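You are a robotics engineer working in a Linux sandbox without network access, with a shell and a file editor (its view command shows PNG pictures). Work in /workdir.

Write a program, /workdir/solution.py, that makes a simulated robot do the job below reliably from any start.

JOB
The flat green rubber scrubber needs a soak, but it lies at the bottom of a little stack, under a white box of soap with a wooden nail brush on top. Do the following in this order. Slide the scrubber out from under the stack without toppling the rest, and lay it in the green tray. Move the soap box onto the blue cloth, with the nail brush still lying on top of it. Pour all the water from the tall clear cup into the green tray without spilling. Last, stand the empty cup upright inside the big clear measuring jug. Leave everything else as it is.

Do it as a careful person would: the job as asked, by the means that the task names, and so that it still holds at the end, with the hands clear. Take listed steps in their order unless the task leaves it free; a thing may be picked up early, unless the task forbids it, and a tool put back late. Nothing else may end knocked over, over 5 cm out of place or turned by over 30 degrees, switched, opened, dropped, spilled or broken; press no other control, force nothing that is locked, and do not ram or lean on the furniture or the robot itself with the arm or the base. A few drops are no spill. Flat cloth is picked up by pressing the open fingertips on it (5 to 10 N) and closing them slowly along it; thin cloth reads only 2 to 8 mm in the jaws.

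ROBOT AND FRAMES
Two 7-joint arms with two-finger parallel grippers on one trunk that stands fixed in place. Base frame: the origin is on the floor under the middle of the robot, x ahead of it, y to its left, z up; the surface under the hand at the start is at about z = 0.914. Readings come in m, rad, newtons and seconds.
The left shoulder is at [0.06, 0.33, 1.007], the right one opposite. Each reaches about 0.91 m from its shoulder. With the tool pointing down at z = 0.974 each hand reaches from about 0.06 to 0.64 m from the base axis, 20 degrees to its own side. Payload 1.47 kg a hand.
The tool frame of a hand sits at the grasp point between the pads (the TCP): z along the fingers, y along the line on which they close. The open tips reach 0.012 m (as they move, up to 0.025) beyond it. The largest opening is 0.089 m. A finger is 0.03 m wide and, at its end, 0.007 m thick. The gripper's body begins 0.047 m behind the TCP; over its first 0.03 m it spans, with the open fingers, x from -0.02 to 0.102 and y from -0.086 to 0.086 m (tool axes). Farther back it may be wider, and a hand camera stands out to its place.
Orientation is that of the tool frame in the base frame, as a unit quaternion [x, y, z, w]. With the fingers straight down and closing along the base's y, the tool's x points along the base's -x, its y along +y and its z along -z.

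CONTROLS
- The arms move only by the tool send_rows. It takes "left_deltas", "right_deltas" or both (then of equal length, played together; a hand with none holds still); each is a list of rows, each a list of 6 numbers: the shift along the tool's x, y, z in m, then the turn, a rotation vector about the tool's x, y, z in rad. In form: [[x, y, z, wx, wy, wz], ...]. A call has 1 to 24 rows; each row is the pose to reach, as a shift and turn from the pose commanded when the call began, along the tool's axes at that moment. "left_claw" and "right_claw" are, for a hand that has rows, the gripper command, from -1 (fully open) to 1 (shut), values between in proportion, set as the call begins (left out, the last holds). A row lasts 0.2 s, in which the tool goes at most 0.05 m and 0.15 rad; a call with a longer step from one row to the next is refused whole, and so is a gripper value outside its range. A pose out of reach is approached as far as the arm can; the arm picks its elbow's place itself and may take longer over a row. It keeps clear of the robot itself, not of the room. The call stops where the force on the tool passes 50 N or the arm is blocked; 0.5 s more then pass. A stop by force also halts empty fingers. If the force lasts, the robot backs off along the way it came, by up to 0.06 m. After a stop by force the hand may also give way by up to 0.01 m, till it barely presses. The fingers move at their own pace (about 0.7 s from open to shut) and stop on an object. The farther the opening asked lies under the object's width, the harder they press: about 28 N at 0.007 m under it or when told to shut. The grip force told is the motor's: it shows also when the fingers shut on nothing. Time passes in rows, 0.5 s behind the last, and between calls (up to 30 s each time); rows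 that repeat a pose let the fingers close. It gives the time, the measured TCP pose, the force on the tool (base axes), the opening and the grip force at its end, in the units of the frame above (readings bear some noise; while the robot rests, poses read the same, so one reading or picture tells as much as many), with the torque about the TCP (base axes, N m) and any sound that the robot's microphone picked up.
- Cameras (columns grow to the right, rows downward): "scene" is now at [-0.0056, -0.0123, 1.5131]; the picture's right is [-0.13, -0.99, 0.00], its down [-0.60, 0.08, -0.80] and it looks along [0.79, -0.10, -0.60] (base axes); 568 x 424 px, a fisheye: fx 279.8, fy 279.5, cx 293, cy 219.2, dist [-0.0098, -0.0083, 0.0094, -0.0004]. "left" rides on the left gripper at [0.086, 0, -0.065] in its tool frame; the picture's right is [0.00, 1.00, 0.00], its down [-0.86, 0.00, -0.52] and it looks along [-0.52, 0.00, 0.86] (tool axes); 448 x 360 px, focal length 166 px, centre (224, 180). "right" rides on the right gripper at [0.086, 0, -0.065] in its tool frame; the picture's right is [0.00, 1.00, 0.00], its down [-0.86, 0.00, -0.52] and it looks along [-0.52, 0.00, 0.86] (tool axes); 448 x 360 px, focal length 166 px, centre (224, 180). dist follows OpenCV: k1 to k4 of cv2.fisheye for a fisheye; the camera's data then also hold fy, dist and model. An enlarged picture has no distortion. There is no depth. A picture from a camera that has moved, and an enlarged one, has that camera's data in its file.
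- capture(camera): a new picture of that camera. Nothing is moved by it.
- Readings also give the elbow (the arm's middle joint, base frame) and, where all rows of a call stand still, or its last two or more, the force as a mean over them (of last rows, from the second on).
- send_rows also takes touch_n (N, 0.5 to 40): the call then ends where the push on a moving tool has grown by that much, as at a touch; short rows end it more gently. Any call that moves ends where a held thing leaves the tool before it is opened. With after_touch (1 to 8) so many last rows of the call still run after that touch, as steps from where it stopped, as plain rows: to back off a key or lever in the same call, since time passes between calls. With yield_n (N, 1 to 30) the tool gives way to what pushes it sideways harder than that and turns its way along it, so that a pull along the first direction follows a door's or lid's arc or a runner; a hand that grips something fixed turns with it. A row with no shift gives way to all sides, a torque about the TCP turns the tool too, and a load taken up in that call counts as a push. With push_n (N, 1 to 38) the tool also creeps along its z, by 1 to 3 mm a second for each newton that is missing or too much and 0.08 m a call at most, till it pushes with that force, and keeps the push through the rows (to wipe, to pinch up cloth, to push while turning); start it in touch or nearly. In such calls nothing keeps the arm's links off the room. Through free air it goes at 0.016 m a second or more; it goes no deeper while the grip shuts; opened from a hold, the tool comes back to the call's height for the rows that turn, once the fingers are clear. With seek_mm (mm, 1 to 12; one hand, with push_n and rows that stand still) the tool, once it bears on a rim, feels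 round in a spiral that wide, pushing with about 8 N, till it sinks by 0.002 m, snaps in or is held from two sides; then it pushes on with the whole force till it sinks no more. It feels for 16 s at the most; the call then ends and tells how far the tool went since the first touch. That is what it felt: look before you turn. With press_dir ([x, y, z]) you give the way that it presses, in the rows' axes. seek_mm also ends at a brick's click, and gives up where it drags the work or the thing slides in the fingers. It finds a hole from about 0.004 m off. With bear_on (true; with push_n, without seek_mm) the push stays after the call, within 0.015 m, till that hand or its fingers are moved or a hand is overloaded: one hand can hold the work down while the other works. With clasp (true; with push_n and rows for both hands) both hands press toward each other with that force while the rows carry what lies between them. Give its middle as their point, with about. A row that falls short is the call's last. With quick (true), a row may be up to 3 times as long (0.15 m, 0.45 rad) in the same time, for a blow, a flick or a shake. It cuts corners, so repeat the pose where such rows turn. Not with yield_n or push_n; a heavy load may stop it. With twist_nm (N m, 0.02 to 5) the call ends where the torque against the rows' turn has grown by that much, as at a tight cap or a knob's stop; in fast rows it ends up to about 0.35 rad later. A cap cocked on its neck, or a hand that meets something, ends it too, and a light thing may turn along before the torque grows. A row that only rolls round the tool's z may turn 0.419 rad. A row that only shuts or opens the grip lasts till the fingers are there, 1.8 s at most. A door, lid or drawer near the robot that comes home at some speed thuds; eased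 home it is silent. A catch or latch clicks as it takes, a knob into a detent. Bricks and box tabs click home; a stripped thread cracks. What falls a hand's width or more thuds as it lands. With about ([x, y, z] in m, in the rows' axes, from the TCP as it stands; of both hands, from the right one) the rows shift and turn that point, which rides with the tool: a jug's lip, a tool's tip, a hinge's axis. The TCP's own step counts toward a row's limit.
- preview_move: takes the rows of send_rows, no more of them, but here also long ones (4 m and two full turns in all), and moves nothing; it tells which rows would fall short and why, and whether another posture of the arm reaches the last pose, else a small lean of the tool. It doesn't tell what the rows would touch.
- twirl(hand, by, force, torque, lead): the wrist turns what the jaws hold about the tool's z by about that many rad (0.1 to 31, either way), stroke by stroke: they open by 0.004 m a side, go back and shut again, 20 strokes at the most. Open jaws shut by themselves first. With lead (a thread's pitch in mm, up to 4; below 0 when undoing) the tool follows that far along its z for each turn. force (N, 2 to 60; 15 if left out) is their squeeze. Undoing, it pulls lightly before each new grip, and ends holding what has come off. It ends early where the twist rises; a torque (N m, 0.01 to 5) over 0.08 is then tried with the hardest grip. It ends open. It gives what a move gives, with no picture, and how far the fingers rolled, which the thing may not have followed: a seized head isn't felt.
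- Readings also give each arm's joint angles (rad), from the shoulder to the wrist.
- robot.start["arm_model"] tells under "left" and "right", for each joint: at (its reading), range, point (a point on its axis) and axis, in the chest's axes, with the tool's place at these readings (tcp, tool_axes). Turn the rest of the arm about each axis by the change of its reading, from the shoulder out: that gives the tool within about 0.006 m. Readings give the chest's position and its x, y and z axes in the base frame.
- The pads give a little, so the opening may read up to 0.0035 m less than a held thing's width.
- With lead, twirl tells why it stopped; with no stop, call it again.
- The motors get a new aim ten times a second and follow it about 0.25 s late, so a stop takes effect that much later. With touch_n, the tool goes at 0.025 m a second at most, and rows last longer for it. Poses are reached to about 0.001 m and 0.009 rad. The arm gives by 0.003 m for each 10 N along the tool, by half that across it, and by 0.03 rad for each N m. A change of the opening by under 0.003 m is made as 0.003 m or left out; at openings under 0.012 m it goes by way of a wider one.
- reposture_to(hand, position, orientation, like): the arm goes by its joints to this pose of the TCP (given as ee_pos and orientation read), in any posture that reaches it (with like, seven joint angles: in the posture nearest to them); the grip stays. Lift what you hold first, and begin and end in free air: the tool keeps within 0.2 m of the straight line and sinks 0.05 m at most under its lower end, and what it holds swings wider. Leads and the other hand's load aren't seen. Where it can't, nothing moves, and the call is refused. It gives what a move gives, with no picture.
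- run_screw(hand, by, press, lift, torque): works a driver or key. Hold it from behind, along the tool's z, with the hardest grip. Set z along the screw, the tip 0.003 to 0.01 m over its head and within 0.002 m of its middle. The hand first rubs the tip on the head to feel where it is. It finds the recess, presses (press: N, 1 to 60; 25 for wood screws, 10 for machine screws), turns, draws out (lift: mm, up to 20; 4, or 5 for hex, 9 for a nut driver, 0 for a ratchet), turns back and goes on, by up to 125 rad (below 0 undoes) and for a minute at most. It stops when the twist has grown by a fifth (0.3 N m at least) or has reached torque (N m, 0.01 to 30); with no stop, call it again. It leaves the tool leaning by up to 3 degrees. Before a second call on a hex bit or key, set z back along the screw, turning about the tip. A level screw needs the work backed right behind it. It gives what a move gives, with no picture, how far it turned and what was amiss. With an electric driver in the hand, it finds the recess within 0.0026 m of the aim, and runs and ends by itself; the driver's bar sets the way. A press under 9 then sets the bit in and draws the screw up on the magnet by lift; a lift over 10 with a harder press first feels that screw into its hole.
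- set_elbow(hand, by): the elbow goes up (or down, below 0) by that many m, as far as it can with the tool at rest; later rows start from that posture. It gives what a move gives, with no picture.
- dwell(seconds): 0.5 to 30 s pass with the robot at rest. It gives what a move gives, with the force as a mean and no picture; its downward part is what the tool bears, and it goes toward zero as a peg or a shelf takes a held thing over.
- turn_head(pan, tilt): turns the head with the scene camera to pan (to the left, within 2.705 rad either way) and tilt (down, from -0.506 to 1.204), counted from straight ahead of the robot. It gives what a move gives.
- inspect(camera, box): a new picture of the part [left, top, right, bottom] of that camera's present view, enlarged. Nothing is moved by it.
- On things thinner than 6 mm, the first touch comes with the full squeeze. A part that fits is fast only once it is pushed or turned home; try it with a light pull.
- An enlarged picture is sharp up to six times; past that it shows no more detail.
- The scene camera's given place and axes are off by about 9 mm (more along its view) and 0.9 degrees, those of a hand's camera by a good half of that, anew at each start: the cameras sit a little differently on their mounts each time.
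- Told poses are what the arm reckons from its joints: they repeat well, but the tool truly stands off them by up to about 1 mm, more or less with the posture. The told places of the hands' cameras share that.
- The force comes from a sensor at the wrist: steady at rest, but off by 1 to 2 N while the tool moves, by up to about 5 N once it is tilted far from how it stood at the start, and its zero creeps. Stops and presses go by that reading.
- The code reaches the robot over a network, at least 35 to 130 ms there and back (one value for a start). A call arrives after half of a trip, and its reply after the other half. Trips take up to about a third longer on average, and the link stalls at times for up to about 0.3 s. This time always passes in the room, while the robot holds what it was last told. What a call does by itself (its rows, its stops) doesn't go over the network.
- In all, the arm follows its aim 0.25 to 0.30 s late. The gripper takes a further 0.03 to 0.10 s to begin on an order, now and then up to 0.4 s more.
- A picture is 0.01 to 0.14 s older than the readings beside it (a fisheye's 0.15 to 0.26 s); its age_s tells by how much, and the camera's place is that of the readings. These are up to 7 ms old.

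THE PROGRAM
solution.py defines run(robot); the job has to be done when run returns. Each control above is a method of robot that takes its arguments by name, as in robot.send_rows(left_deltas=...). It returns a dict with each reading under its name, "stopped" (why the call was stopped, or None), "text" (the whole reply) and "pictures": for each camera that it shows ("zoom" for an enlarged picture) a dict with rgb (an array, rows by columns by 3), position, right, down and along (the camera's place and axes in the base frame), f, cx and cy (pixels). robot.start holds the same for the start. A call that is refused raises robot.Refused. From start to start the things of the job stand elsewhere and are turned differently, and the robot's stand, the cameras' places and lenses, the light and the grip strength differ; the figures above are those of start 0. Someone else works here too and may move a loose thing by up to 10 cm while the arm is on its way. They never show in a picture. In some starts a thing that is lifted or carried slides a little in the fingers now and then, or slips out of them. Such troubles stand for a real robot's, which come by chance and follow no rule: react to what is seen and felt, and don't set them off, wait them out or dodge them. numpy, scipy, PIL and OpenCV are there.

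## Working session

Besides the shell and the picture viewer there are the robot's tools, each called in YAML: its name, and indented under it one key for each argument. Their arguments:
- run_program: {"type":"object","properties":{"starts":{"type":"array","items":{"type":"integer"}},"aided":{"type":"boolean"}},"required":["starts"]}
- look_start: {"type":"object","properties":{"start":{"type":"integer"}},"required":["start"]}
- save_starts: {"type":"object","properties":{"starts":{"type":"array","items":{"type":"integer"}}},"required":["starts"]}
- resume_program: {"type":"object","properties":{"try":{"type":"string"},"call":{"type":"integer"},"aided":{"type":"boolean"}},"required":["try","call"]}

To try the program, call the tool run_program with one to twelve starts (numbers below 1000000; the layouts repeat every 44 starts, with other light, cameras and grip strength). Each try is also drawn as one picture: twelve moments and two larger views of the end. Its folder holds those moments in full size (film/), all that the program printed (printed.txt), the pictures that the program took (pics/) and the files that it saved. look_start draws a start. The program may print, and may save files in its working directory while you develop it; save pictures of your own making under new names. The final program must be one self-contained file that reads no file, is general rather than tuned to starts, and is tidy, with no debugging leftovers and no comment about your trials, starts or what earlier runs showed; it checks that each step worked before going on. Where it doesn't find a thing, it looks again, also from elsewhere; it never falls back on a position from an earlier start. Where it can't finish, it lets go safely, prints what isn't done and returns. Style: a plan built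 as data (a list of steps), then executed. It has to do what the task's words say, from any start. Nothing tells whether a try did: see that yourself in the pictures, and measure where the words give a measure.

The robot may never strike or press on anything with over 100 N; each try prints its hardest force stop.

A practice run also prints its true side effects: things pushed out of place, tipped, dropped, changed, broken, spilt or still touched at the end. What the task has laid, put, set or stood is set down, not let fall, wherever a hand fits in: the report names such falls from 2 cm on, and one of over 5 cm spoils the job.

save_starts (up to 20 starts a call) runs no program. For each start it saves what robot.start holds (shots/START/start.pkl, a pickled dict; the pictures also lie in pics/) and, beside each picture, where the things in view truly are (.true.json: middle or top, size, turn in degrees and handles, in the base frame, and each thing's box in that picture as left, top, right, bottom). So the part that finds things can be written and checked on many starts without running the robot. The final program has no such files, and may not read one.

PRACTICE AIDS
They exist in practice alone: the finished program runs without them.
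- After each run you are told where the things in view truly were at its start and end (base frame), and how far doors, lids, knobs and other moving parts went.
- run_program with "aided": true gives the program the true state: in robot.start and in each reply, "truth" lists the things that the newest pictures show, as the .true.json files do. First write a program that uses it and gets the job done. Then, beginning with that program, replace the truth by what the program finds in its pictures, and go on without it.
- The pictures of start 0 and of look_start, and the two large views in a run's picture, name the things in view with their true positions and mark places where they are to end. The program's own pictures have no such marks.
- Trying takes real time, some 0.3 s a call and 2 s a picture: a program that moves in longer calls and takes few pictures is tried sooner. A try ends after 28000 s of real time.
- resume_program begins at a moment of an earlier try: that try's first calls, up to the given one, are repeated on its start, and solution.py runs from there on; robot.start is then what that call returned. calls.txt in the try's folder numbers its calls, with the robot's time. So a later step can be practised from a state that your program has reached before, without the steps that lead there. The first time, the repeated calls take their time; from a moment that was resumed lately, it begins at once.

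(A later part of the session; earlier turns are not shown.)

```bash
cd /workdir && sed -n 1,560p solution.py
```

```text
"""Soak the scrubber: slide it out of the stack into the tray, move the soap box onto the cloth,
pour the cup into the tray and stand the cup in the jug."""
import copy
import itertools
from collections import Counter
from contextlib import suppress
from dataclasses import dataclass, replace
from functools import cached_property, partial
from typing import Callable

import cv2
import numpy as np
from scipy.spatial.distance import cdist
from scipy.spatial.transform import Rotation as Rot

COUNTER = 0.914
UP = np.array([0.0, 0.0, 1.0])
HANDS = {"left": 1, "right": -1}
WIDEST = 0.089


class Trouble(Exception):
    """A step did not go as planned and may be tried again."""


class NoWay(Trouble):
    """No route was found, and nothing has moved."""


def other_than(hand):
    return next(name for name in HANDS if name != hand)


def unit(vector):
    return np.asarray(vector, float) / np.linalg.norm(vector)


def turn_z(degrees):
    c, s = np.cos(np.radians(degrees)), np.sin(np.radians(degrees))
    return np.array([[c, -s, 0], [s, c, 0], [0, 0, 1.0]])


def twist(rot):
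    """The part of a rotation, or of each of many, that is about z, in degrees."""
    return np.degrees(np.arctan2(rot[..., 1, 0] - rot[..., 0, 1], rot[..., 0, 0] + rot[..., 1, 1]))


def tool(heading, pitch):
    """Tool axes with the fingers pitched down from a compass heading and the camera on their upper side."""
    c, s = np.cos(np.radians(pitch)), np.sin(np.radians(pitch))
    return turn_z(heading) @ np.array([[s, 0, c], [0, -1, 0], [c, 0, -s]])


def at_height(point, z):
    return np.array([point[0], point[1], z])


def apart(a, b):
    """The level distance between two points."""
    return float(np.hypot(a[0] - b[0], a[1] - b[1]))


def wrap(degrees, period=360):
    return (degrees + period / 2) % period - period / 2


class View:
    """A pinhole picture with its camera; mount is a correction of the camera's turn and place."""

    def __init__(self, camera, picture, mount=np.zeros(6)):
        self.camera = camera
        self.picture = picture
        self.rgb = np.asarray(picture["rgb"], np.float32)
        self.height, self.width = self.rgb.shape[:2]
        self.centre = np.array([picture["cx"], picture["cy"]]) - 0.5
        self.focal = picture["f"]
        self.free = np.ones((self.height, self.width), np.float32)
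        self.maps = {}
        self.correct(mount)

    def correct(self, mount):
        told = np.array([self.picture[axis] for axis in ("right", "down", "along")], float)
        self.axes = Rot.from_rotvec(mount[:3]).as_matrix() @ told
        self.eye = np.array(self.picture["position"]) + mount[3:] @ told

    def depth(self, points):
        return (np.asarray(points) - self.eye) @ self.axes[2]

    def project(self, points):
        local = (np.asarray(points) - self.eye) @ self.axes.T
        return self.centre + self.focal * local[..., :2] / np.maximum(local[..., 2:], 1e-3)

    def rays(self, pixels):
        return (np.asarray(pixels) - self.centre) / self.focal @ self.axes[:2] + self.axes[2]

    def ground(self, pixels, z=COUNTER):
        """Where the rays through these pixels meet the height z."""
        rays = self.rays(pixels)
        return self.eye + rays * ((z - self.eye[2]) / np.minimum(rays[..., 2:], -1e-3))

    def sample(self, image, pixels):
        """The image at these pixels (an array of rows by columns by 2); zero outside it."""
        pixels = np.clip(pixels, -1e4, 1e4).astype(np.float32)
        return cv2.remap(image, pixels[..., 0], pixels[..., 1], cv2.INTER_LINEAR)

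    def hide(self, middles, radii):
        """Marks what lies behind these balls as not seen."""
        rays = self.rays(np.dstack(np.meshgrid(np.arange(1.5, self.width, 4), np.arange(1.5, self.height, 4))))
        offsets = middles - self.eye
        tangents = np.sum(offsets ** 2, 1) - radii ** 2
        ahead = rays @ offsets[tangents > 0].T / np.linalg.norm(rays, axis=2, keepdims=True)
        clear = cv2.erode((ahead < np.sqrt(tangents[tangents > 0])).all(2).astype(np.float32), np.ones((3, 3)))
        self.free *= cv2.resize(clear, (self.width, self.height), interpolation=cv2.INTER_NEAREST)

    def without(self, *solids):
        """The same view, but blind where these convex solids (given by their corners) stand in the way."""
        other = copy.copy(self)
        other.maps, other.free = {"chroma": self.chroma()}, self.free.copy()
        for corners in solids:
            if self.depth(corners).min() > 0.01:
                cv2.fillConvexPoly(other.free, cv2.convexHull(self.project(corners).round().astype(np.int32)), 0)
        return other

    def chroma(self):
        """Colour as a complex number, red and blue against green, with the counter's grey at zero."""
        if "chroma" not in self.maps:
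            shade = np.log(blur(self.rgb, 0.8) + 6)
            colour, grey = shade[..., 0] - shade[..., 1] + 1j * (shade[..., 2] - shade[..., 1]), 0
            for reach in (0.2, 0.1):
                near = colour[(np.abs(colour - grey) < reach) & (shade[..., 1] > 4.3)]
                if len(near) > 500:
                    grey = complex(np.median(near.real), np.median(near.imag))
            self.maps["chroma"] = colour - grey
        return self.maps["chroma"]

    def coloured(self, hue, hue_span, saturation):
        """How fully each pixel has this colour, from 0 to 1."""
        if hue not in self.maps:
            colour = self.chroma() * np.exp(-1j * np.radians(hue))
            stray = np.abs(colour.imag) / (0.02 + np.abs(colour.real) * np.tan(np.radians(hue_span)))
            self.maps[hue] = (np.clip(colour.real / saturation, 0, 1) * np.clip(3 - 2.5 * stray, 0, 1)).astype(np.float32)
        return self.maps[hue]

    def speckle(self):
        """The local contrast, that of the bare counter, and the pixels that are grey enough to be the counter."""
        if "speckle" not in self.maps:
            grey = self.rgb.mean(2)
            plain = (np.abs(blur(self.chroma().real, 1.5) + 1j * blur(self.chroma().imag, 1.5)) < 0.09) & (blur(grey, 2) > 60)
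            plain = cv2.erode(plain.astype(np.float32), np.ones((5, 5))) * self.free
            contrast = blur(np.abs(blur(grey, 0.8) - blur(grey, 2.0)), 2.5) + 0.2
            self.maps["speckle"] = contrast, np.percentile(contrast[plain > 0], 60) if plain.any() else 1.0, plain
        return self.maps["speckle"]

    def veil(self):
        """Two layers: how much of the speckle is lost (0 to 1) where that can be told, and where it can."""
        if "veil" not in self.maps:
            contrast, usual, plain = self.speckle()
            self.maps["veil"] = np.dstack([np.clip(np.log(usual / contrast) / 0.8, 0, 1) * plain, plain]).astype(np.float32)
        return self.maps["veil"]

    def slopes(self):
        """The brightness gradient, scaled by the local contrast so that faint and strong edges count alike."""
        if "slopes" not in self.maps:
            grey = blur(self.rgb.mean(2), 1.0)
            slopes = np.dstack([np.gradient(grey, axis=1), np.gradient(grey, axis=0)])
            size = blur(np.linalg.norm(slopes, axis=2), 3) + 0.3
            self.maps["slopes"] = (slopes * (self.free / size)[..., None]).astype(np.float32)
        return self.maps["slopes"]


def blur(image, sigma):
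    return cv2.GaussianBlur(image, (0, 0), sigma)


def grid(x_range, y_range, step, z=COUNTER):
    x, y = np.meshgrid(np.arange(*x_range, step), np.arange(*y_range, step), indexing="ij")
    return np.dstack([x, y, np.full_like(x, z)])


def counter_grain(view, plan, step):
    """The speckle of the bare counter as seen from straight above, and where the view shows it."""
    pixels = view.project(plan)
    coarseness = max(0.3, 0.4 * step * view.focal / view.depth(view.ground([view.width / 2, view.height / 2])))
    rgb = view.sample(blur(view.rgb, coarseness), pixels)
    grey = rgb.mean(2)
    tint = blur(rgb, 1.5) / (np.median(view.rgb.reshape(-1, 3), 0) + 1)
    bare = (view.sample(view.free, pixels) > 0.99) & (blur(grey, 2) > 45) & (np.ptp(tint, axis=2) < 0.15 * tint.mean(2))
    shade = np.log(grey + 10)
    return blur(shade, 0.7) - blur(shade, 4), bare


def speckle_matches(views, reach):
    """Pixels at which two views show the same patch of the counter, looked for within this reach."""
    step, half = 0.0015, 16
    plan = grid((0.26, 0.8), (-0.75, 0.75), step)
    grains = [counter_grain(view, plan, step) for view in views]
    margin = int(reach / step)
    rim = half + margin
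    matches = []
    for (a, (grain_a, bare_a)), (b, (grain_b, bare_b)) in itertools.combinations(zip(views, grains), 2):
        if np.allclose(a.eye, b.eye, atol=0.01):
            continue
        common = cv2.blur((bare_a & bare_b).astype(np.float32), (2 * half + 1,) * 2) > 0.98
        first, second = [], []
        for i, j in np.argwhere(common[rim:-rim:half, rim:-rim:half]) * half + rim:
            score = cv2.matchTemplate(grain_b[i - rim:i + rim + 1, j - rim:j + rim + 1],
                                      grain_a[i - half:i + half + 1, j - half:j + half + 1], cv2.TM_CCOEFF_NORMED)
            u, v = np.unravel_index(score.argmax(), score.shape)
            if score[u, v] > 0.55 and 0 < min(u, v) and max(u, v) < 2 * margin:
                shift = [u - margin + vertex(*score[u - 1:u + 2, v]), v - margin + vertex(*score[u, v - 1:v + 2]), 0]
                first.append(plan[i, j])
                second.append(plan[i, j] + step * np.array(shift))
        if len(first) >= 4:
            matches.append((a, b, a.project(first), b.project(second)))
    return matches


def vertex(before, peak, after):
    return 0.5 * (before - after) / min(before - 2 * peak + after, -1e-9)


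def ground_slope(view, pixels):
    """Where these pixels lie on the counter, and how that changes with the view's correction."""
    points = view.ground(pixels)
    rays = points - view.eye
    moves = np.concatenate([np.cross(rays[:, None], view.axes), np.broadcast_to(view.axes, (len(rays), 3, 3))], 1)
    moves = moves - rays[:, None] * moves[..., 2:] / rays[:, None, 2:]
    return points[:, :2].ravel(), moves[..., :2].transpose(0, 2, 1).reshape(-1, 6)


def calibrate(views):
    """The camera corrections that make all views agree on the counter's speckle, and the misfit that is left.

    Each view from a hand gets a small correction of its own as well, for the play of the arm."""
    cameras = sorted({view.camera for view in views})
    spread = np.array([[0.01] * 3 + [0.007] * 3] * len(cameras)
                      + [[1e-4] * 6 if view.camera == "scene" else [0.0015] * 3 + [0.0005] * 3 for view in views])
    blocks = {view: [cameras.index(view.camera), len(cameras) + i] for i, view in enumerate(views)}
    guess, gaps = np.zeros_like(spread), []
    for reach, scales in ((0.035, np.geomspace(0.02, 0.001, 8)), (0.006, np.geomspace(0.001, 0.0003, 5))):
        matches = speckle_matches(views, reach)
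        for scale in scales:
            normal, pull, gaps = np.diag(spread.ravel() ** -2), guess.ravel() / spread.ravel() ** 2, []
            for a, b, in_a, in_b in matches:
                (at_a, slope_a), (at_b, slope_b) = ground_slope(a, in_a), ground_slope(b, in_b)
                slope = np.zeros((len(at_a), len(guess), 6))
                slope[:, blocks[a]] += slope_a[:, None]
                slope[:, blocks[b]] -= slope_b[:, None]
                slope, gap = slope.reshape(len(at_a), -1), at_a - at_b
                weighted = slope.T / (4 * (scale ** 2 + gap ** 2))
                normal, pull = normal + weighted @ slope, pull + weighted @ gap
                gaps.extend(np.abs(gap))
            guess -= np.linalg.solve(normal, pull).reshape(guess.shape)
            for view in views:
                view.correct(guess[blocks[view]].sum(0))
    return dict(zip(cameras, guess)), np.median(gaps) if len(gaps) > 200 else np.inf


def lift(flat, z):
    """Points in space from level places given as complex numbers."""
    return np.stack(np.broadcast_arrays(flat.real, flat.imag, z), -1)


def placed(poses, flat):
    return (poses[:, :1] + 1j * poses[:, 1:2]) + flat * np.exp(1j * np.radians(poses[:, 2:3]))


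def around(pose, spans, steps):
    axes = [middle + step * np.arange(-round(span / step), round(span / step) + 1) for middle, span, step in zip(pose, spans, steps)]
    return np.stack(np.meshgrid(*axes, indexing="ij"), -1).reshape(-1, len(pose))


def scores_of(score, poses):
    return np.concatenate([score(poses[i:i + 2000]) for i in range(0, len(poses), 2000)])


def best_near(score, pose, spans, steps):
    poses = around(pose, spans, steps)
    return poses[scores_of(score, poses).argmax()]


def peaks(poses, scores, spacing, count):
    """The best poses that lie at least this far apart or are turned clearly differently."""
    found = []
    for _ in range(count):
        found.append(poses[scores.argmax()])
        alike = (np.linalg.norm(poses[:, :2] - found[-1][:2], axis=1) < spacing) & (np.abs(wrap(poses[:, 2] - found[-1][2])) < 20)
        scores = np.where(alike, -np.inf, scores)
    return found


def showing(views, poses, z):
    """The views that show at least some of these places."""
    points = lift(placed(poses, np.zeros(1)), z)[::1 + len(poses) // 2000]
    return [view for view in views if view.sample(view.free, view.project(points)).any()]


def rounded(length, width, radius):
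    """A rectangle with round corners whose length lies along y."""
    angles = np.radians(np.arange(0, 360, 15) + 7.5)
    way = np.column_stack([np.cos(angles), np.sin(angles)])
    return np.sign(way) * [width / 2 - radius, length / 2 - radius] + radius * way


class Prism:
    """An upright coloured shape: its outline (anticlockwise), the heights of the coloured part and its colour."""

    def __init__(self, corners, low, high, hue, hue_span, saturation, period):
        ring = np.vstack([corners, corners[:1]])
        along = np.r_[0, np.cumsum(np.linalg.norm(np.diff(ring, axis=0), axis=1))]
        spots = np.linspace(0, along[-1], 96, endpoint=False)
        self.outline = np.interp(spots, along, ring[:, 0]) + 1j * np.interp(spots, along, ring[:, 1])
        self.normals = -1j * (np.roll(self.outline, -1) - np.roll(self.outline, 1))
        self.normals /= np.abs(self.normals)
        self.size = np.abs(self.outline).max()
        self.low, self.high, self.period = low, high, period
        self.colour = (hue, hue_span, saturation)

    def filled(self, views, floor, poses):
        """How much of the colour there is about these places."""
        rings = np.abs(self.outline).min() * np.outer((0.45, 0.9), np.exp(2j * np.pi * np.arange(8) / 8)).ravel()
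        points, found, seen = lift(placed(poses, rings), floor + self.high), 0, 0.2
        for view in views:
            free = view.sample(view.free, view.project(points))
            found, seen = found + (free * view.sample(view.coloured(*self.colour), view.project(points))).mean(1), seen + free.mean(1)
        return found / seen

    def edge(self, views, floor, gap, poses):
        """How much of the outline has the colour inside and not outside, and how much of it is in view."""
        every = 3 if gap > 0.004 else 1
        outline = placed(poses, self.outline[::every])
        normals = self.normals[::every] * np.exp(1j * np.radians(poses[:, 2:3]))
        found, seen = 0, 0
        for view in views:
            facing = (normals.conj() * (complex(*view.eye[:2]) - outline)).real > 0
            z = floor + np.where(facing, self.low, self.high)
            inner, outer = (view.project(lift(outline + side * gap * normals, z)) for side in (-1, 1))
            free, colour = view.sample(view.free, inner) * view.sample(view.free, outer), view.coloured(*self.colour)
            found = found + (free * (view.sample(colour, inner) - view.sample(colour, outer))).mean(1)
            seen = seen + free.mean(1)
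        return found, seen

    def search(self, views, floor, places):
        """The pose (x, y, degrees) about these places that suits the pictures best, and how well (0 to 1)."""
        def score(step):
            return lambda poses: self.edge(views, floor, max(step, 0.0012), poses)[0]

        def steps(step):
            return np.array([step, step, np.degrees(step / self.size)])

        guesses = peaks(places, scores_of(partial(self.filled, views, floor), places), 1.5 * self.size, 3)
        poses = np.vstack([around(guess, (0.6 * self.size, 0.6 * self.size, self.period / 2), steps(self.size / 10)) for guess in guesses])
        views = showing(views, poses, floor) or views
        fits = peaks(poses, scores_of(score(self.size / 10), poses), self.size / 2, 5)
        for step in np.geomspace(self.size / 20, 0.0004, 5):
            fits = [best_near(score(step), pose, 3 * steps(step), steps(step)) for pose in fits]
        found, seen = self.edge(views, floor, max(0.003, self.size / 20), np.array(fits))
        best = found.argmax()
        return fits[best], found[best] / max(seen[best], 0.3)


def edge_strength(view, points):
    """The strength of a steady edge along short curves; points are poses by curves by samples by 3."""
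    pixels = view.project(points)
    along = np.gradient(pixels, axis=2)
    across = np.stack([-along[..., 1], along[..., 0]], -1) / (np.linalg.norm(along, axis=-1, keepdims=True) + 1e-6)
    slopes = view.sample(view.slopes(), pixels.reshape(len(pixels), -1, 2)).reshape(pixels.shape)
    return np.abs(np.sum(slopes * across, -1).mean(2))


class Vessel:
    """A clear round shape that widens from its foot to its rim; a lying one has its mouth along its x."""

    def __init__(self, foot, rim, height, lying=False):
        self.foot, self.rim, self.height, self.lying = foot, rim, height, lying
        self.period = 360 if lying else 1e-6
        self.axes = Rot.from_euler("y", lying * np.arctan2(height, rim - foot)).as_matrix()
        self.origin = lying * np.array([-height / 2, 0, foot])

    def radius(self, z):
        return self.foot + (self.rim - self.foot) * z / self.height

    def frames(self, poses):
        """For each pose, the middle of the foot and the vessel's axes as rows."""
        turns = Rot.from_rotvec(np.outer(poses[:, 2], UP), degrees=True).as_matrix()
        return (poses * [1, 1, 0] + COUNTER * UP + turns @ self.origin)[:, None, None], (turns @ self.axes).transpose(0, 2, 1)[:, None]

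    def facing(self, view, origins, axes):
        """The camera's bearing about the axis, the angle from there to the outline, and how slantwise it looks."""
        x, y, z = np.moveaxis((view.eye - origins) @ axes.swapaxes(2, 3), -1, 0)
        off = np.hypot(x, y)
        return (x + 1j * y) / off, np.arccos(np.clip(self.radius(z) / off, -1, 1)), off / z

    def veil(self, views, poses):
        """How much duller the counter's speckle is through both walls than beside them."""
        heights = np.linspace(0.08, 0.92, 8)[:, None] * self.height
        radii = self.radius(heights)
        origins, axes = self.frames(poses)
        sums = np.zeros((4, 2, len(poses)))
        for view in views:
            toward, edge, slant = self.facing(view, origins, axes)
            parts = [(radii * np.exp(1j * edge * np.linspace(-0.72, 0.72, 7)), heights),
                     ((radii + [0.005, 0.012]) * np.exp(1j * edge), heights), ((radii + [0.005, 0.012]) * np.exp(-1j * edge), heights),
                     ((self.foot + np.array([[0.005], [0.012]])) * np.sign(slant) * np.exp(1j * edge * np.linspace(-0.8, 0.8, 5)),
                      -0.005 * self.lying)]
            for total, (flat, z) in zip(sums, parts):
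                pixels = view.project(origins + lift(toward * flat, z) @ axes).reshape(len(poses), -1, 2)
                total += np.clip(np.abs(slant.ravel()) / 0.2 - 1.5, 0, 1) * view.sample(view.veil(), pixels).mean(1).T
        body = sums[0, 0] / (sums[0, 1] + 0.1)
        beside = (sums[1:, 0] + 0.05 * body) / (sums[1:, 1] + 0.1)
        return body - 0.5 * (beside.mean(0) + beside.max(0))

    def edges(self, views, poses):
        """How clearly the pictures show the rim, the sides and the foot."""
        heights = np.linspace(0, self.height, 36).reshape(3, 12)
        origins, axes = self.frames(poses)
        strengths = []
        for view in views:
            toward, edge, _ = self.facing(view, origins, axes)
            curves = [(self.rim * np.exp(2j * np.pi * np.arange(120).reshape(10, 12) / 120), self.height),
                      (self.foot * np.exp(1j * np.linspace(-1.4, 1.4, 36).reshape(3, 12)), 0.003)]
            curves += [(self.radius(heights) * np.exp(1j * side * edge), heights) for side in (-1, 1)]
            points = origins + np.concatenate([lift(toward * flat, z) for flat, z in curves], 1) @ axes
            strengths.append(edge_strength(view, points).mean(1))
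        return np.mean(strengths, 0)

    def rim_strength(self, views, floor, places):
        """How clearly one of the views shows the whole rim, with the vessel standing at the best of these places."""
        rims = lift(placed(places, self.rim * np.exp(2j * np.pi * np.arange(120) / 120)), floor + self.height)
        return max(np.median(edge_strength(view, rims.reshape(-1, 10, 12, 3)), 1).max() for view in views)

    def fit(self, views, guess):
        origins, axes = self.frames(guess[None])
        axis = (origins + np.outer(np.linspace(0, self.height, 5), UP) @ axes)[0]
        views = [view for view in views if view.sample(view.free, view.project(axis)).mean() > 0.5]
        if not views:
            return guess, 0.0
        for span, step in [(0.018, 0.003)] * 2 + [(0.003, 0.001)] if self.lying else [(0.018, 0.0012), (0.0012, 0.0004)]:
            guess = best_near(lambda poses: self.edges(views, poses) + 0.3 * self.veil(views, poses), guess,
                              (span, span, 800 * span * self.lying), (step, step, 1000 * step))
        return guess, (self.edges(views, guess[None])[0] + self.veil(views, guess[None])[0]) / 2

    def search(self, views, floor, places):
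        """The pose that suits the pictures best, and how well, tried at the first place and where the speckle is dullest."""
        if self.lying:
            places = (places[::3, None] + np.outer(np.arange(0, 360, 20), UP)).reshape(-1, 3)
        guesses = [places[0], *peaks(places, scores_of(partial(self.veil, views), places), 0.04, 4)]
        guesses += [guess + 180 * UP for guess in guesses if self.lying]
        fits = [self.fit(views, guess) for guess in guesses]
        if self.lying:
            pose = max(fits, key=lambda fit: fit[1])[0]
            fits += [self.fit(views, pose + turn_z(pose[2]) @ [along, 0, turn]) for along in (-0.035, 0.035) for turn in (0, 180)]
        return max(fits, key=lambda fit: fit[1])


SCRUBBER = Prism(np.array([(48.5, -1.4), (44.8, 4.7), (40, 8.4), (-32.2, 40.1), (-35.5, 40.4), (-38.8, 38), (-43.1, 24.8),
                           (-47.5, 9.5), (-48.8, -2.5), (-47.1, -14.6), (-42.7, -23.3), (-33.3, -32.1), (-21.3, -37.5),
                           (-7, -40.4), (7.2, -38.6), (21.4, -33.2), (32.4, -25.5), (41.8, -16.8), (47.2, -8)]) / 1000,
                 0.002, 0.012, 233, 9, 0.7, 360)
BRUSH_ON_BOX = Prism(rounded(0.095, 0.036, 0.012), 0.053, 0.065, 304, 12, 0.36, 180)
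TRAY = Prism(rounded(0.2, 0.15, 0.014), 0.004, 0.04, 193, 18, 0.14, 180)
CLOTH = Prism(rounded(0.265, 0.265, 0.004), 0.002, 0.004, 126, 12, 0.5, 90)
CUP = Vessel(0.027, 0.0364, 0.145)
FALLEN_CUP = Vessel(0.027, 0.0364, 0.145, lying=True)
UPTURNED_CUP = Vessel(0.0364, 0.027, 0.145)
JUG = Vessel(0.05, 0.0597, 0.145)
FLOOR_PLAN = ((0.2, 0.95), (-0.85, 0.85), 0.002)


def bare_counter(views):
    """Where views from different places agree on the speckle, so that nothing opaque lies there."""
    grains = [counter_grain(view, grid(*FLOOR_PLAN), FLOOR_PLAN[2]) for view in views]
    grains = [(np.tanh(grain / 0.03), bare) for grain, bare in grains]
    agreed, votes = 0, 0.2
    for (a, (grain_a, bare_a)), (b, (grain_b, bare_b)) in itertools.combinations(zip(views, grains), 2):
        if np.linalg.norm(a.eye - b.eye) > 0.1:
            match = blur(grain_a * grain_b, 4) / np.sqrt(blur(grain_a ** 2, 4) * blur(grain_b ** 2, 4) + 1e-4)
            agreed, votes = agreed + np.maximum(match, 0) ** 2 * (bare_a & bare_b), votes + (bare_a & bare_b)
    bare = cv2.morphologyEx((agreed / votes > 0.17).astype(np.uint8), cv2.MORPH_OPEN, np.ones((7, 7)))
    return cv2.morphologyEx(bare, cv2.MORPH_CLOSE, np.ones((11, 11)))


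def skew(a):
    return np.array([[0, -a[2], a[1]], [a[2], 0, -a[0]], [-a[1], a[0], 0.0]])


def chain(link, start, end, radius, count):
    return [(link, *np.add(start, np.subtract(end, start) * t), radius) for t in np.linspace(0, 1, count)]


# Balls that cover the links of an arm that points straight up: link, place from the shoulder, radius.
LINK_BALLS = np.array(
    chain(1, (0, -0.03, 0), (0, 0.03, 0), 0.075, 2) + chain(1, (0, 0, 0.08), (0, 0, 0.22), 0.065, 3)
    + chain(2, (0.053, -0.035, 0.293), (0.053, 0.035, 0.293), 0.06, 2)
    + chain(3, (0.01, 0, 0.35), (-0.025, 0, 0.41), 0.06, 2) + chain(3, (-0.025, 0, 0.47), (-0.025, 0, 0.58), 0.052, 3)
    + chain(4, (-0.025, -0.03, 0.636), (-0.025, 0.03, 0.636), 0.05, 2)
    + chain(5, (-0.101, 0, 0.63), (-0.101, 0, 0.72), 0.045, 3) + chain(5, (-0.06, 0, 0.636), (-0.06, 0, 0.67), 0.045, 2))


def tip_reach(opening):
    """How far the fingertips stand out beyond the TCP."""
    return np.sqrt(0.055 ** 2 - (opening / 2 - 0.0082) ** 2) - 0.030


def hand_balls(opening):
    """Balls that cover a gripper with its camera, in the tool frame; the fingers come first."""
    y, tip = opening / 2, tip_reach(opening)
    sides = (-1, 1)
    balls = [(x, s * (y + 0.0035), tip - back, 0.0035) for s in sides for x in (-0.0125, 0, 0.0125) for back in (0.003, 0.012)]
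    balls += [(x, s * (y + 0.007), tip - back, 0.007) for s in sides for x in (-0.009, 0.009) for back in (0.022, 0.034)]
    balls += [(x, s * (y + 0.01), tip - 0.046, 0.009) for s in sides for x in (-0.007, 0.007)]
    for s in sides:
        balls += [(0, s * (y + 0.024), tip - 0.063, 0.011), (0, s * (0.046 + 0.68 * y), 1.4 * tip - 0.09, 0.011),
                  (0, s * (0.04 + 0.45 * y), 0.7 * tip - 0.093, 0.011), (0, s * 0.026, -0.08, 0.029), (0, s * 0.02, -0.113, 0.035)]
        balls += [(x, s * out, -0.059, 0.012) for x in (-0.012, 0.012) for out in (0.012, 0.041)]
    balls += [(0, 0, -0.155, 0.05), (-0.04, 0, -0.105, 0.026), (0.094, 0, -0.085, 0.022), (0.06, 0, -0.115, 0.011)]
    return np.array(balls)


FINGER_BALLS, SEEN_BALLS, HAND_BALLS = 24, 42, 46


class Arm:
    """Kinematics of one arm, for many postures at once."""

    def __init__(self, model, chest):
        self.ref = np.array(model["at"])
        self.low, self.high = np.array(model["range"]).T
        self.points = np.array(model["point"]) + chest
        self.axes = np.array([unit(a) for a in model["axis"]])
        self.cross = np.array([skew(a) for a in self.axes])
        self.tcp = np.array(model["tcp"]) + chest
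        self.tool = Rot.from_matrix(np.array(model["tool_axes"]).T).as_matrix()
        self.shoulder = self.points[0]
        turn, shift = self.links(np.zeros((1, 7)))
        self.ball_link = LINK_BALLS[:, 0].astype(int)
        upright = LINK_BALLS[:, 1:4] + self.shoulder - shift[0, self.ball_link]
        self.ball_place = np.einsum("bji,bj->bi", turn[0, self.ball_link], upright)

    def links(self, q):
        turn, shift = np.tile(np.eye(3), (len(q), 1, 1)), np.zeros((len(q), 3))
        turns, shifts = [], []
        for i, k in enumerate(self.cross):
            angle = (q[:, i] - self.ref[i])[:, None, None]
            after = turn @ (np.eye(3) + np.sin(angle) * k + (1 - np.cos(angle)) * (k @ k))
            turn, shift = after, shift + (turn - after) @ self.points[i]
            turns.append(turn)
            shifts.append(shift)
        return np.stack(turns, 1), np.stack(shifts, 1)

    def pose(self, q):
        turn, shift = self.links(q)
        return turn[:, 6] @ self.tcp + shift[:, 6], turn[:, 6] @ self.tool

    def track(self, q, pos, rot, rounds=2):
        """The postures that the least joint motion from q gives at these poses, and by how much they miss."""
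        for left in range(rounds, -1, -1):
            turn, shift = self.links(q)
            at = turn[:, 6] @ self.tcp + shift[:, 6]
            error = np.hstack([pos - at, Rot.from_matrix(rot @ (turn[:, 6] @ self.tool).transpose(0, 2, 1)).as_rotvec()])
```

```bash
cd /workdir && sed -n 560,1080p solution.py
```

```text
            error = np.hstack([pos - at, Rot.from_matrix(rot @ (turn[:, 6] @ self.tool).transpose(0, 2, 1)).as_rotvec()])
            if not left:
                return q, np.linalg.norm(error * [1, 1, 1, 0.2, 0.2, 0.2], axis=1)
            axes = np.einsum("njab,jb->nja", turn, self.axes)
            points = np.einsum("njab,jb->nja", turn, self.points) + shift
            jac = np.concatenate([np.cross(axes, at[:, None] - points), axes], 2)
            step = (jac @ np.linalg.solve(jac.transpose(0, 2, 1) @ jac + 1e-4 * np.eye(6), error[..., None]))[..., 0]
            q = q + step / np.maximum(1, np.abs(step).max(1, keepdims=True) / 0.5)

    def balls(self, q, opening):
        """Middles and radii of the balls that cover the hand and then the links."""
        turn, shift = self.links(q)
        hand = hand_balls(opening)
        on_hand = np.einsum("nab,kb->nka", turn[:, 6], hand[:, :3] @ self.tool.T + self.tcp) + shift[:, 6, None]
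        on_links = np.einsum("nkab,kb->nka", turn[:, self.ball_link], self.ball_place) + shift[:, self.ball_link]
        return np.concatenate([on_hand, on_links], 1), np.r_[hand[:, 3], LINK_BALLS[:, 4]]

    def glide(self, q, pos, rot, step=0.025):
        """Yields the postures on the straight way from the postures q to these poses, and by how much they miss."""
        start, start_rot = self.pose(q)
        turn = Rot.from_matrix(rot @ start_rot.transpose(0, 2, 1)).as_rotvec()
        count = int(max(np.linalg.norm(pos - start, axis=1).max(), np.linalg.norm(turn, axis=1).max() / 6) / step) + 1
        for part in np.arange(1, count + 1) / count:
            q, miss = self.track(q, start + part * (pos - start), Rot.from_rotvec(part * turn).as_matrix() @ start_rot)
            yield q, miss

    def reach(self, q, pos, rot):
        """Postures like q at these poses, with the roll of the tool left to the last joint."""
        roll = np.radians(twist(self.pose(q)[1].transpose(0, 2, 1) @ rot))
        q = q + np.outer(roll * (self.axes[6] @ self.tool[:, 2]), np.eye(7)[6])
        for q, _ in self.glide(q, pos, rot, 0.04):
            pass
        q = self.track(q, pos, rot, 4)[0]
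        q[:, 6] = wrap(q[:, 6], 2 * np.pi)
        return q

    def swivels(self, q, angles):
        """Postures with the tool where q has it and the elbow swung to the sides."""
        pos, rot = self.pose(q[None])
        postures = np.tile(q, (len(angles), 1))
        for _ in range(20):
            postures[:, 0] += np.array(angles) / 10
            postures = self.track(postures, pos, rot)[0]
        return postures


HIGH = COUNTER + 0.26
HEAD = {"pan": 0.0, "tilt": 0.85}
HAND_CAMERA = np.array([0.086, 0, -0.065])
PALM_EDGE = np.array([-0.02, 0, -0.047])


def home(hand):
    return np.array([0.45, 0.44 * HANDS[hand], 1.22]), tool(0, 60)


def between(start, end, parts):
    turn = Rot.from_matrix(end[1] @ start[1].T).as_rotvec()
    return [(start[0] + part * (end[0] - start[0]), Rot.from_rotvec(part * turn).as_matrix() @ start[1]) for part in parts]


def row_count(start, end, pace):
    """The rows that a move needs at this pace, in metres a row; a turn may go three times as fast, in radians."""
    angle = Rot.from_matrix(end[1] @ start[1].T).magnitude()
    return int(max(np.linalg.norm(end[0] - start[0]), angle / 3) / pace) + 1


class Rig:
    """The robot's controls in terms of the base frame."""

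    def __init__(self, robot):
        self.robot = robot
        self.readings = dict(robot.start)
        self.arms = {hand: Arm(robot.start["arm_model"][hand], np.array(robot.start["chest position"])) for hand in HANDS}
        self.aims = {hand: self.pose(hand) for hand in HANDS}
        self.mounts = {camera: np.zeros(6) for camera in ("scene", *HANDS)}
        self.rested = False
        self.head_picture = None
        self.homes = {}
        for hand, arm in self.arms.items():
            pos, rot = home(hand)
            self.homes[hand] = arm.reach(np.array([[0, -0.62, 0, 2.07, 0, 1.18, 0]]), pos[None], rot[None])[0]

    def call(self, control, **arguments):
        try:
            reply = getattr(self.robot, control)(**arguments)
        except self.robot.Refused as refusal:
            raise Trouble(f"{control} was refused: {refusal}") from None
        self.readings.update(reply)
        self.rested = control in ("dwell", "capture", "inspect")
        return reply

    def pose(self, hand):
        return np.array(self.readings[f"{hand}_ee_pos"]), Rot.from_quat(self.readings[f"{hand}_orientation"]).as_matrix()

    def joints(self, hand):
        return np.array(self.readings[f"{hand}_joint angles"])

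    def width(self, hand):
        return self.readings[f"{hand}_grip_width"]

    def balls(self, hand):
        middles, radii = self.arms[hand].balls(self.joints(hand)[None], self.width(hand))
        return middles[0], radii

    def high_over(self, hand, point, rot, radius=0.52):
        """A place in free air over a point, drawn in so that the wrist is within this radius of the shoulder."""
        wrist = at_height(point - 0.3 * rot[:, 2] - self.arms[hand].shoulder, 0)
        return at_height(point - wrist * max(1 - radius / np.linalg.norm(wrist), 0), HIGH)

    def weight(self, hand):
        return -self.call("dwell", seconds=1.0)[f"{hand}_force"][2]

    def follow(self, hand, poses, touch=None, push=None):
        """Plays the poses as rows. Tells whether a touch ended them; any other stop is a trouble."""
        feel = {name: force for name, force in (("touch_n", touch), ("push_n", push)) if force}
        for first in range(0, len(poses), 24):
            (origin, axes), part = self.aims[hand], poses[first:first + 24]
            rows = [np.r_[(pos - origin) @ axes, Rot.from_matrix(axes.T @ rot).as_rotvec()].tolist() for pos, rot in part]
            stopped = self.call("send_rows", **{f"{hand}_deltas": rows}, **feel)["stopped"]
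            arrived = not stopped and np.linalg.norm(self.pose(hand)[0] - part[-1][0]) < 0.008
            self.aims[hand] = part[-1] if arrived else self.pose(hand)
            if touch and stopped and "as much as was asked" in stopped:
                return True
            if not arrived:
                raise Trouble(stopped or f"the {hand} hand fell short")
        return False

    def move(self, hand, pos, rot, pace=0.045, guard=None):
        """A straight move that starts and ends softly; with a guard it must not meet a push of that size."""
        start, end = self.aims[hand], (np.asarray(pos), rot)
        count = int(1.6 * row_count(start, end, pace)) + 1
        count = min(count, max(24, int(1.6 * row_count(start, end, 0.047)) + 1))
        if self.follow(hand, between(start, end, (1 - np.cos(np.pi * np.arange(1, count + 1) / count)) / 2), guard):
            raise Trouble(f"the {hand} hand met something")

    def sweep(self, hand, stops):
        """Goes through poses without halting; each stop is a position, axes and a pace."""
        poses = [self.aims[hand]]
        for pos, rot, pace in stops:
            count = row_count(poses[-1], (pos, rot), pace)
            poses += between(poses[-1], (pos, rot), np.arange(1, count + 1) / count)
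        self.follow(hand, poses[1:])

    def lower(self, hand, depth):
        """Goes down slowly until what is held touches; tells whether it did within this depth."""
        pos, rot = self.aims[hand]
        count = int(depth / 0.0015) + 1
        return self.follow(hand, [(pos - UP * depth * i / count, rot) for i in range(1, count + 1)], touch=3.0)

    def grip(self, hand, opening):
        claw = float(np.clip(1 - 2 * opening / WIDEST, -1, 1))
        self.call("send_rows", **{f"{hand}_deltas": [[0.0] * 6], f"{hand}_claw": claw})
        self.call("dwell", seconds=0.5)
        return self.width(hand)

    def swing(self, hand, pos, rot, posture):
        """Goes by the joints to a pose in free air."""
        stopped = self.call("reposture_to", hand=hand, position=[float(v) for v in pos],
                            orientation=Rot.from_matrix(rot).as_quat().tolist(), like=posture.tolist())["stopped"]
        self.aims[hand] = self.pose(hand) if stopped else (np.asarray(pos), rot)
        if stopped:
            raise Trouble(stopped)

    def parked(self, hand):
        return np.linalg.norm(self.pose(hand)[0] - home(hand)[0]) < 0.01

    def go_home(self, hand):
        if not self.parked(hand) or np.abs(self.joints(hand) - self.homes[hand]).max() > 0.1:
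            self.swing(hand, *home(hand), self.homes[hand])

    def face_counter(self):
        self.call("turn_head", **HEAD)
        self.call("dwell", seconds=0.5)
        self.head_picture = self.call("capture", camera="scene")["pictures"]["scene"]

    def look(self, camera, point=None, radius=0.2):
        """A view from a camera: the whole of a hand's picture, or the part within a radius of a point, enlarged."""
        if not self.rested:
            self.call("dwell", seconds=0.5)
        if point is None:
            picture = self.call("capture", camera=camera)["pictures"][camera]
        else:
            picture = self.call("inspect", camera=camera, box=self.box_around(camera, point, radius))["pictures"]["zoom"]
        view = View(camera, picture, self.mounts[camera])
        for hand in HANDS:
            middles, radii = self.balls(hand)
            view.hide(*((middles[:SEEN_BALLS], radii[:SEEN_BALLS]) if hand == camera else (middles, radii + 0.005)))
        return view

    def box_around(self, camera, point, radius):
        picture = self.head_picture if camera == "scene" else self.robot.start["pictures"][camera]
        size = np.array(np.shape(picture["rgb"])[1::-1])
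        eye, axes = np.array(picture["position"]), np.array([picture[axis] for axis in ("right", "down", "along")])
        if camera != "scene":
            then = Rot.from_quat(self.robot.start[f"{camera}_orientation"]).as_matrix()
            pos, rot = self.pose(camera)
            eye, axes = pos + rot @ HAND_CAMERA, axes @ then @ rot.T
        local = Rot.from_rotvec(self.mounts[camera][:3]).apply(axes @ (point - eye) - self.mounts[camera][3:])
        if picture.get("model") == "fisheye":
            off_axis = np.linalg.norm(local[:2]) + 1e-9
            slope, half = local[:2] / off_axis * np.arctan2(off_axis, local[2]), radius / np.linalg.norm(local) * np.ones(2)
        else:
            slope, half = local[:2] / max(local[2], 0.02), radius / max(local[2], 0.02) * size / size[1]
        half = np.clip(half * picture["f"], size / 12, size / 2)
        middle = np.clip([picture["cx"], picture["cy"]] + picture["f"] * slope, half, size - half)
        return [int(round(v)) for v in (*(middle - half), *(middle + half))]


def over(level, points, top):
    """The distance to an upright body from the level distance to its outline."""
    above = points[..., 2] - top
    return np.hypot(np.maximum(level, 0), np.maximum(above, 0)) + np.minimum(np.maximum(level, above), 0)


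@dataclass(frozen=True)
class Block:
    """An upright part of a thing, with a rounded rectangle for an outline; a hollow one is only a wall."""
    length: float
    width: float
    height: float
    corner: float
    hollow: bool = False

    def level(self, flat):
        x, y = np.abs(flat.real) - self.width / 2 + self.corner, np.abs(flat.imag) - self.length / 2 + self.corner
        return np.hypot(np.maximum(x, 0), np.maximum(y, 0)) + np.minimum(np.maximum(x, y), 0) - self.corner

    @cached_property
    def corners(self):
        ring = rounded(self.length, self.width, self.corner)[1::3]
        return np.array([(x, y, z) for x, y in ring for z in (0, self.height)])


@dataclass
class Thing:
    """A thing of the job, with where it was last seen and the height that it stands on."""
    look: object
    blocks: tuple
    deck: float = 0.0
    wanted: float = 0.02
    soft: bool = False
    floor: float = COUNTER
    pose: np.ndarray = None

    def base(self):
        return at_height(self.pose, self.floor)

    def spot(self, x, y, z):
        """A point given in the thing's own axes."""
        return self.base() + turn_z(self.pose[2]) @ [x, y, z]

    def corners(self):
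        return self.base() + np.vstack([block.corners for block in self.blocks]) @ turn_z(self.pose[2]).T

    def flat(self, points):
        return (points[..., 0] + 1j * points[..., 1] - complex(*self.pose[:2])) * np.exp(-1j * np.radians(self.pose[2]))

    def level(self, points):
        return np.minimum.reduce([block.level(self.flat(points)) for block in self.blocks])

    def distance(self, points):
        flat, distances = self.flat(points), []
        for block in self.blocks:
            level = block.level(flat)
            distances.append(over(np.abs(level + 0.001) - 0.001 if block.hollow else level, points, self.floor + block.height))
        return np.minimum.reduce(distances)


@dataclass(frozen=True)
class Balls:
    """A body covered by balls."""
    middles: np.ndarray
    radii: np.ndarray
    wanted, soft = 0.03, False

    def distance(self, points):
        gaps = cdist(points.reshape(-1, 3), self.middles) - self.radii
        return gaps.min(1).reshape(points.shape[:-1])


@dataclass(frozen=True)
class Clutter:
    """The low things about the counter that are no part of the job, as a map of level distances to them."""
    gaps: np.ndarray
    wanted, soft = 0.015, True

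    def level(self, points):
        cells = ((points[..., :2] - [FLOOR_PLAN[0][0], FLOOR_PLAN[1][0]]) / FLOOR_PLAN[2]).astype(int)
        cells = np.clip(cells, 0, np.array(self.gaps.shape) - 1)
        return self.gaps[cells[..., 0], cells[..., 1]]

    def distance(self, points):
        return over(self.level(points), points, COUNTER + 0.06)


class Room:
    """The counter, the walls beside and behind it, and the robot's mast and head."""
    wanted, soft = 0.025, False

    @staticmethod
    def distance(points):
        x, y, z = np.moveaxis(points, -1, 0)
        counter = np.hypot(np.maximum(0.22 - x, 0), np.maximum(z - COUNTER, 0)) + np.minimum(z - COUNTER, 0) * (x > 0.22)
        mast = np.hypot(x + 0.03, y) - np.where(z > 1.4, 0.11, 0.06)
        return np.minimum.reduce([counter, mast, 0.93 - x, y + 0.79])


@dataclass(frozen=True)
class Leg:
    """The end of a straight move; the fingers and what they hold may touch the bodies named."""
    pos: np.ndarray
    rot: np.ndarray
    touching: tuple = ()
    hold: "Hold" = None
    opening: float = WIDEST


@dataclass(frozen=True)
class Hold:
    """How a thing sits in a hand: its foot, axes and corners in the tool frame, and the opening on it."""
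    name: str
    foot: np.ndarray
    axes: np.ndarray
    corners: np.ndarray
    width: float

    @classmethod
    def of(cls, name, thing, pos, rot, width):
        return cls(name, (thing.base() - pos) @ rot, rot.T @ turn_z(thing.pose[2]), (thing.corners() - pos) @ rot, width)

    def leg(self, foot, yaw, touching=(), roll=0):
        """The move that brings the thing's foot to a point, level unless the tool is rolled."""
        rot = turn_z(yaw) @ self.axes.T @ turn_z(roll)
        return Leg(foot - rot @ self.foot, rot, touching, self, self.width)


class Planner:
    """Rehearses routes on a model of the arm and picks the one that keeps best clear of everything."""

    def __init__(self, rig):
        self.rig = rig
        self.seeds = {hand: arm.swivels(rig.homes[hand], (0, 0.3, -0.3, 0.65, -0.65)) for hand, arm in rig.arms.items()}

    def choose(self, hand, route_for, options, bodies, swing=False, strict=True, limit=np.inf):
        """The best of the options, which map the arguments of route_for to a cost, and the posture to swing to first.

        A route that starts with a swing keeps some reach to spare, as it is planned again later.
        Unless strict, the least bad route is taken where none is clear."""
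        if not options:
            raise NoWay(f"no place for the {hand} hand to go")
        arm, now = self.rig.arms[hand], self.rig.joints(hand)
        bodies = {"room": Room, "other arm": Balls(*self.rig.balls(other_than(hand))), **bodies}
        seeds = self.seeds[hand] if swing else now[None]
        keys = [key for key in options for _ in seeds]
        routes = [route for route in (route_for(*key) for key in options) for _ in seeds]
        first = np.tile(seeds, (len(options), 1))
        wanted = {"reach": 0.002, "range": 0.3, "stretch": 0.55, "pace": 0.25, **{name: body.wanted for name, body in bodies.items()}}
        least = {name: np.full(len(keys), np.inf) for name in wanted}
        firm = {name: 0.28 if swing and name == "stretch" else 0 for name in wanted if strict and not (name in bodies and bodies[name].soft)}
        alive = np.arange(len(keys))
        if swing:
            first = arm.reach(first, np.array([route[0].pos for route in routes]), np.array([route[0].rot for route in routes]))
            for part in np.linspace(0.2, 0.8, 4):
                self.measure(arm, now + part * (first - now), [route[0] for route in routes], bodies, least, alive)
        q = first
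        for index in range(len(routes[0])):
            legs, before = [routes[i][index] for i in alive], q
            for q, miss in arm.glide(q, np.array([leg.pos for leg in legs]), np.array([leg.rot for leg in legs])):
                self.measure(arm, q, legs, bodies, least, alive)
                for name, value in (("reach", 0.002 - miss), ("pace", 0.5 - np.abs(q - before).max(1)), ("stretch", q[:, 3] - 0.45),
                                    ("range", np.minimum(q - arm.low, arm.high - q).min(1) - 0.06)):
                    least[name][alive] = np.minimum(least[name][alive], value)
                before = q
            going = np.all([np.isfinite(q).all(1)] + [least[name][alive] > floor for name, floor in firm.items()], 0)
            q, alive = q[going], alive[going]
            if not len(alive):
                raise NoWay(f"no clear way for the {hand} hand")
        costs = sum(np.maximum(1 - least[name][alive] / room, 0) ** 2 for name, room in wanted.items())
        costs = costs + [options[keys[i]] for i in alive] + 0.02 * np.abs(first[alive] - self.rig.homes[hand]).sum(1)
        if costs.min() > limit:
            raise NoWay(f"too little room for the {hand} hand")
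        best = alive[costs.argmin()]
        return keys[best], first[best]

    @staticmethod
    def measure(arm, q, legs, bodies, least, which):
        """Lowers the least clearances by those of these postures."""
        hold, grasping = legs[0].hold, FINGER_BALLS
        points, radii = arm.balls(q, legs[0].opening)
        radii[HAND_BALLS:] += 0.008
        if hold:
            pos, rot = arm.pose(q)
            load = np.array([leg.hold.corners for leg in legs]) @ rot.transpose(0, 2, 1) + pos[:, None]
            points, radii = np.concatenate([load, points], 1), np.r_[np.zeros(len(hold.corners)), radii]
            grasping += len(hold.corners)
        for name, body in bodies.items():
            if not hold or name != hold.name:
                skip = grasping if name in legs[0].touching else 0
                least[name][which] = np.minimum(least[name][which], (body.distance(points[:, skip:]) - radii[skip:]).min(1))


PORTABLE = ("scrubber", "box", "cup")
FALLEN = ("fallen cup", "upturned cup")


class Scene:
    """Where the things of the job are. The white box is told by the brush that lies on it."""

    def __init__(self, rig):
        self.rig = rig
        self.things = {
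            "box": Thing(BRUSH_ON_BOX, (Block(0.092, 0.062, 0.034, 0.003), Block(0.095, 0.036, 0.068, 0.012)), floor=COUNTER + 0.013),
            "scrubber": Thing(SCRUBBER, (Block(0.081, 0.098, 0.014, 0.035),), deck=0.013, wanted=0.01),
            "tray": Thing(TRAY, (Block(0.2, 0.15, 0.04, 0.014, hollow=True),), deck=0.004),
            "cloth": Thing(CLOTH, (Block(0.265, 0.265, 0.005, 0.004),), deck=0.005),
            "jug": Thing(JUG, (Block(0.12, 0.12, JUG.height, 0.06, hollow=True),), deck=0.004, wanted=0.03),
            "cup": Thing(CUP, (Block(0.073, 0.073, CUP.height, 0.0365),), wanted=0.035),
            "fallen cup": Thing(FALLEN_CUP, (Block(0.073, CUP.height, 0.07, 0.004),), wanted=0.01),
            "upturned cup": Thing(UPTURNED_CUP, (Block(0.073, 0.073, CUP.height, 0.0365),), wanted=0.035)}
        self.holds = {}
        self.seen = set()
        self.doubt = False
        self.clutter = Clutter(np.ones((1, 1)))
        self.front_edge = 0.0

    def overview(self):
        return [self.rig.look("scene", np.array([0.51, y, COUNTER])) for y in (0.5, 0.16, -0.16, -0.5)]

    def roam(self):
        """Views of the counter from both hands, each from three places."""
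        views = []
        for hand, side in HANDS.items():
            for eye, heading in (((0.53, 0.45, 1.27), 40), ((0.49, 0.3, 1.32), 0), ((0.53, 0.12, 1.27), -40)):
                rot = tool(side * heading, 60)
                self.rig.move(hand, np.multiply(eye, (1, side, 1)) - rot @ HAND_CAMERA, rot)
                views.append(self.rig.look(hand))
            self.rig.move(hand, *home(hand))
        return views

    def survey(self):
        """Trues the cameras up against each other, and maps the counter's edge and what else lies on it."""
        views = self.roam() + self.overview()
        mounts, misfit = calibrate(views)
        if misfit > 0.0005:
            raise Trouble("the cameras do not agree")
        self.rig.mounts = mounts
        self.refresh(views[-4:])
        plan, bare = grid(*FLOOR_PLAN), bare_counter(views) > 0
        self.front_edge = plan[np.argmax(bare.mean(1) > 0.2), 0, 0]
        bare |= plan[..., 0] < self.front_edge + 0.04
        for thing in self.known().values():
            bare |= thing.level(plan) < 0.045
        taken = cv2.morphologyEx((~bare).astype(np.uint8), cv2.MORPH_OPEN, np.ones((11, 11)))
        self.clutter = Clutter(cv2.distanceTransform(1 - taken, cv2.DIST_L2, 5) * FLOOR_PLAN[2])

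    def known(self):
        """The things that have been found, with those in a hand moved to where it has them."""
        for hand, hold in self.holds.items():
            pos, rot = self.rig.aims[hand]
            foot = pos + rot @ hold.foot
            self.things[hold.name].pose = np.array([*foot[:2], twist(rot @ hold.axes)])
            self.things[hold.name].floor = foot[2]
        return {name: thing for name, thing in self.things.items() if thing.pose is not None}

    def bodies(self):
        """All that an arm is to keep clear of; the jug's handle may stand off it in any direction."""
        bodies = {**self.known(), "clutter": self.clutter}
        if "jug" in bodies:
            bodies["handle"] = replace(bodies["jug"], blocks=(Block(0.2, 0.2, 0.135, 0.1),), soft=True, wanted=0.04)
        return bodies

    def floor_at(self, name, point):
        decks = [thing.deck for other, thing in self.known().items() if other != name and thing.level(point) < 0]
        return COUNTER + max(decks, default=0)

    def middle(self):
        """A place that both hands reach well."""
        return np.array([self.front_edge + 0.15, -0.12])

    def room(self, name, points):
        """The level distance from these points to anything but the thing named."""
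        return np.min([body.level(points) for other, body in self.bodies().items() if other != name], 0)

    def free_spots(self, name, near):
        """A few bare places for a thing, the best first."""
        spots = grid((self.front_edge + 0.08, 0.62), (-0.44, 0.6), 0.04).reshape(-1, 3)
        room = self.room(name, spots)
        costs = np.linalg.norm(spots[:, :2] - near[:2], axis=1) + 3 * np.maximum(0.09 - room, 0)
        return [spots[i] for i in np.argsort(costs) if room[i] > 0.055][:5]

    def find(self, name, views, just_seen=False):
        """Looks for a thing near where it was, then all over the counter; tells how well it fits, or 0 if not found.

        For a thing that was just seen, a fainter fit will do if it is at the same place."""
        thing, known = self.things[name], self.known()
        opaque = {"box", *(hold.name for hold in self.holds.values())} & set(known) - {name}
        views = [view.without(*(known[other].corners() for other in opaque)) for view in views]
        areas = [((0.56, 0, 0), (0.3, 0.72, 0))]
        if thing.pose is not None:
            areas.insert(0, (thing.pose, (0.12, 0.12, 0)))
        for middle, spans in areas:
            places = np.vstack([middle, around(middle, spans, (0.01, 0.01, 1))])
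            if name in ("cup", *FALLEN) and "jug" in known:
                places = places[(known["jug"].level(places) > 0.02) & (self.clutter.level(places) > 0) & (places[:, 0] > self.front_edge)]
            pose, quality = thing.look.search(views, thing.floor, places) if len(places) else (middle, 0)
            if quality > (0.33 if just_seen and apart(pose, thing.pose) < 0.004 else 0.5):
                before = 0 if thing.pose is None else thing.pose[2]
                thing.pose = np.array([*pose[:2], before + wrap(pose[2] - before, thing.look.period)])
                return quality
        return 0

    def refresh(self, views=None):
        views = views or self.overview()
        for name in FALLEN:
            self.things[name].pose = None
        self.seen = {name for name in self.things if name not in FALLEN and self.find(name, views)}
        for name in self.seen.intersection(PORTABLE):
            if "scrubber" in self.seen or name != "box":
                self.things[name].floor = self.floor_at(name, self.things[name].base())
```

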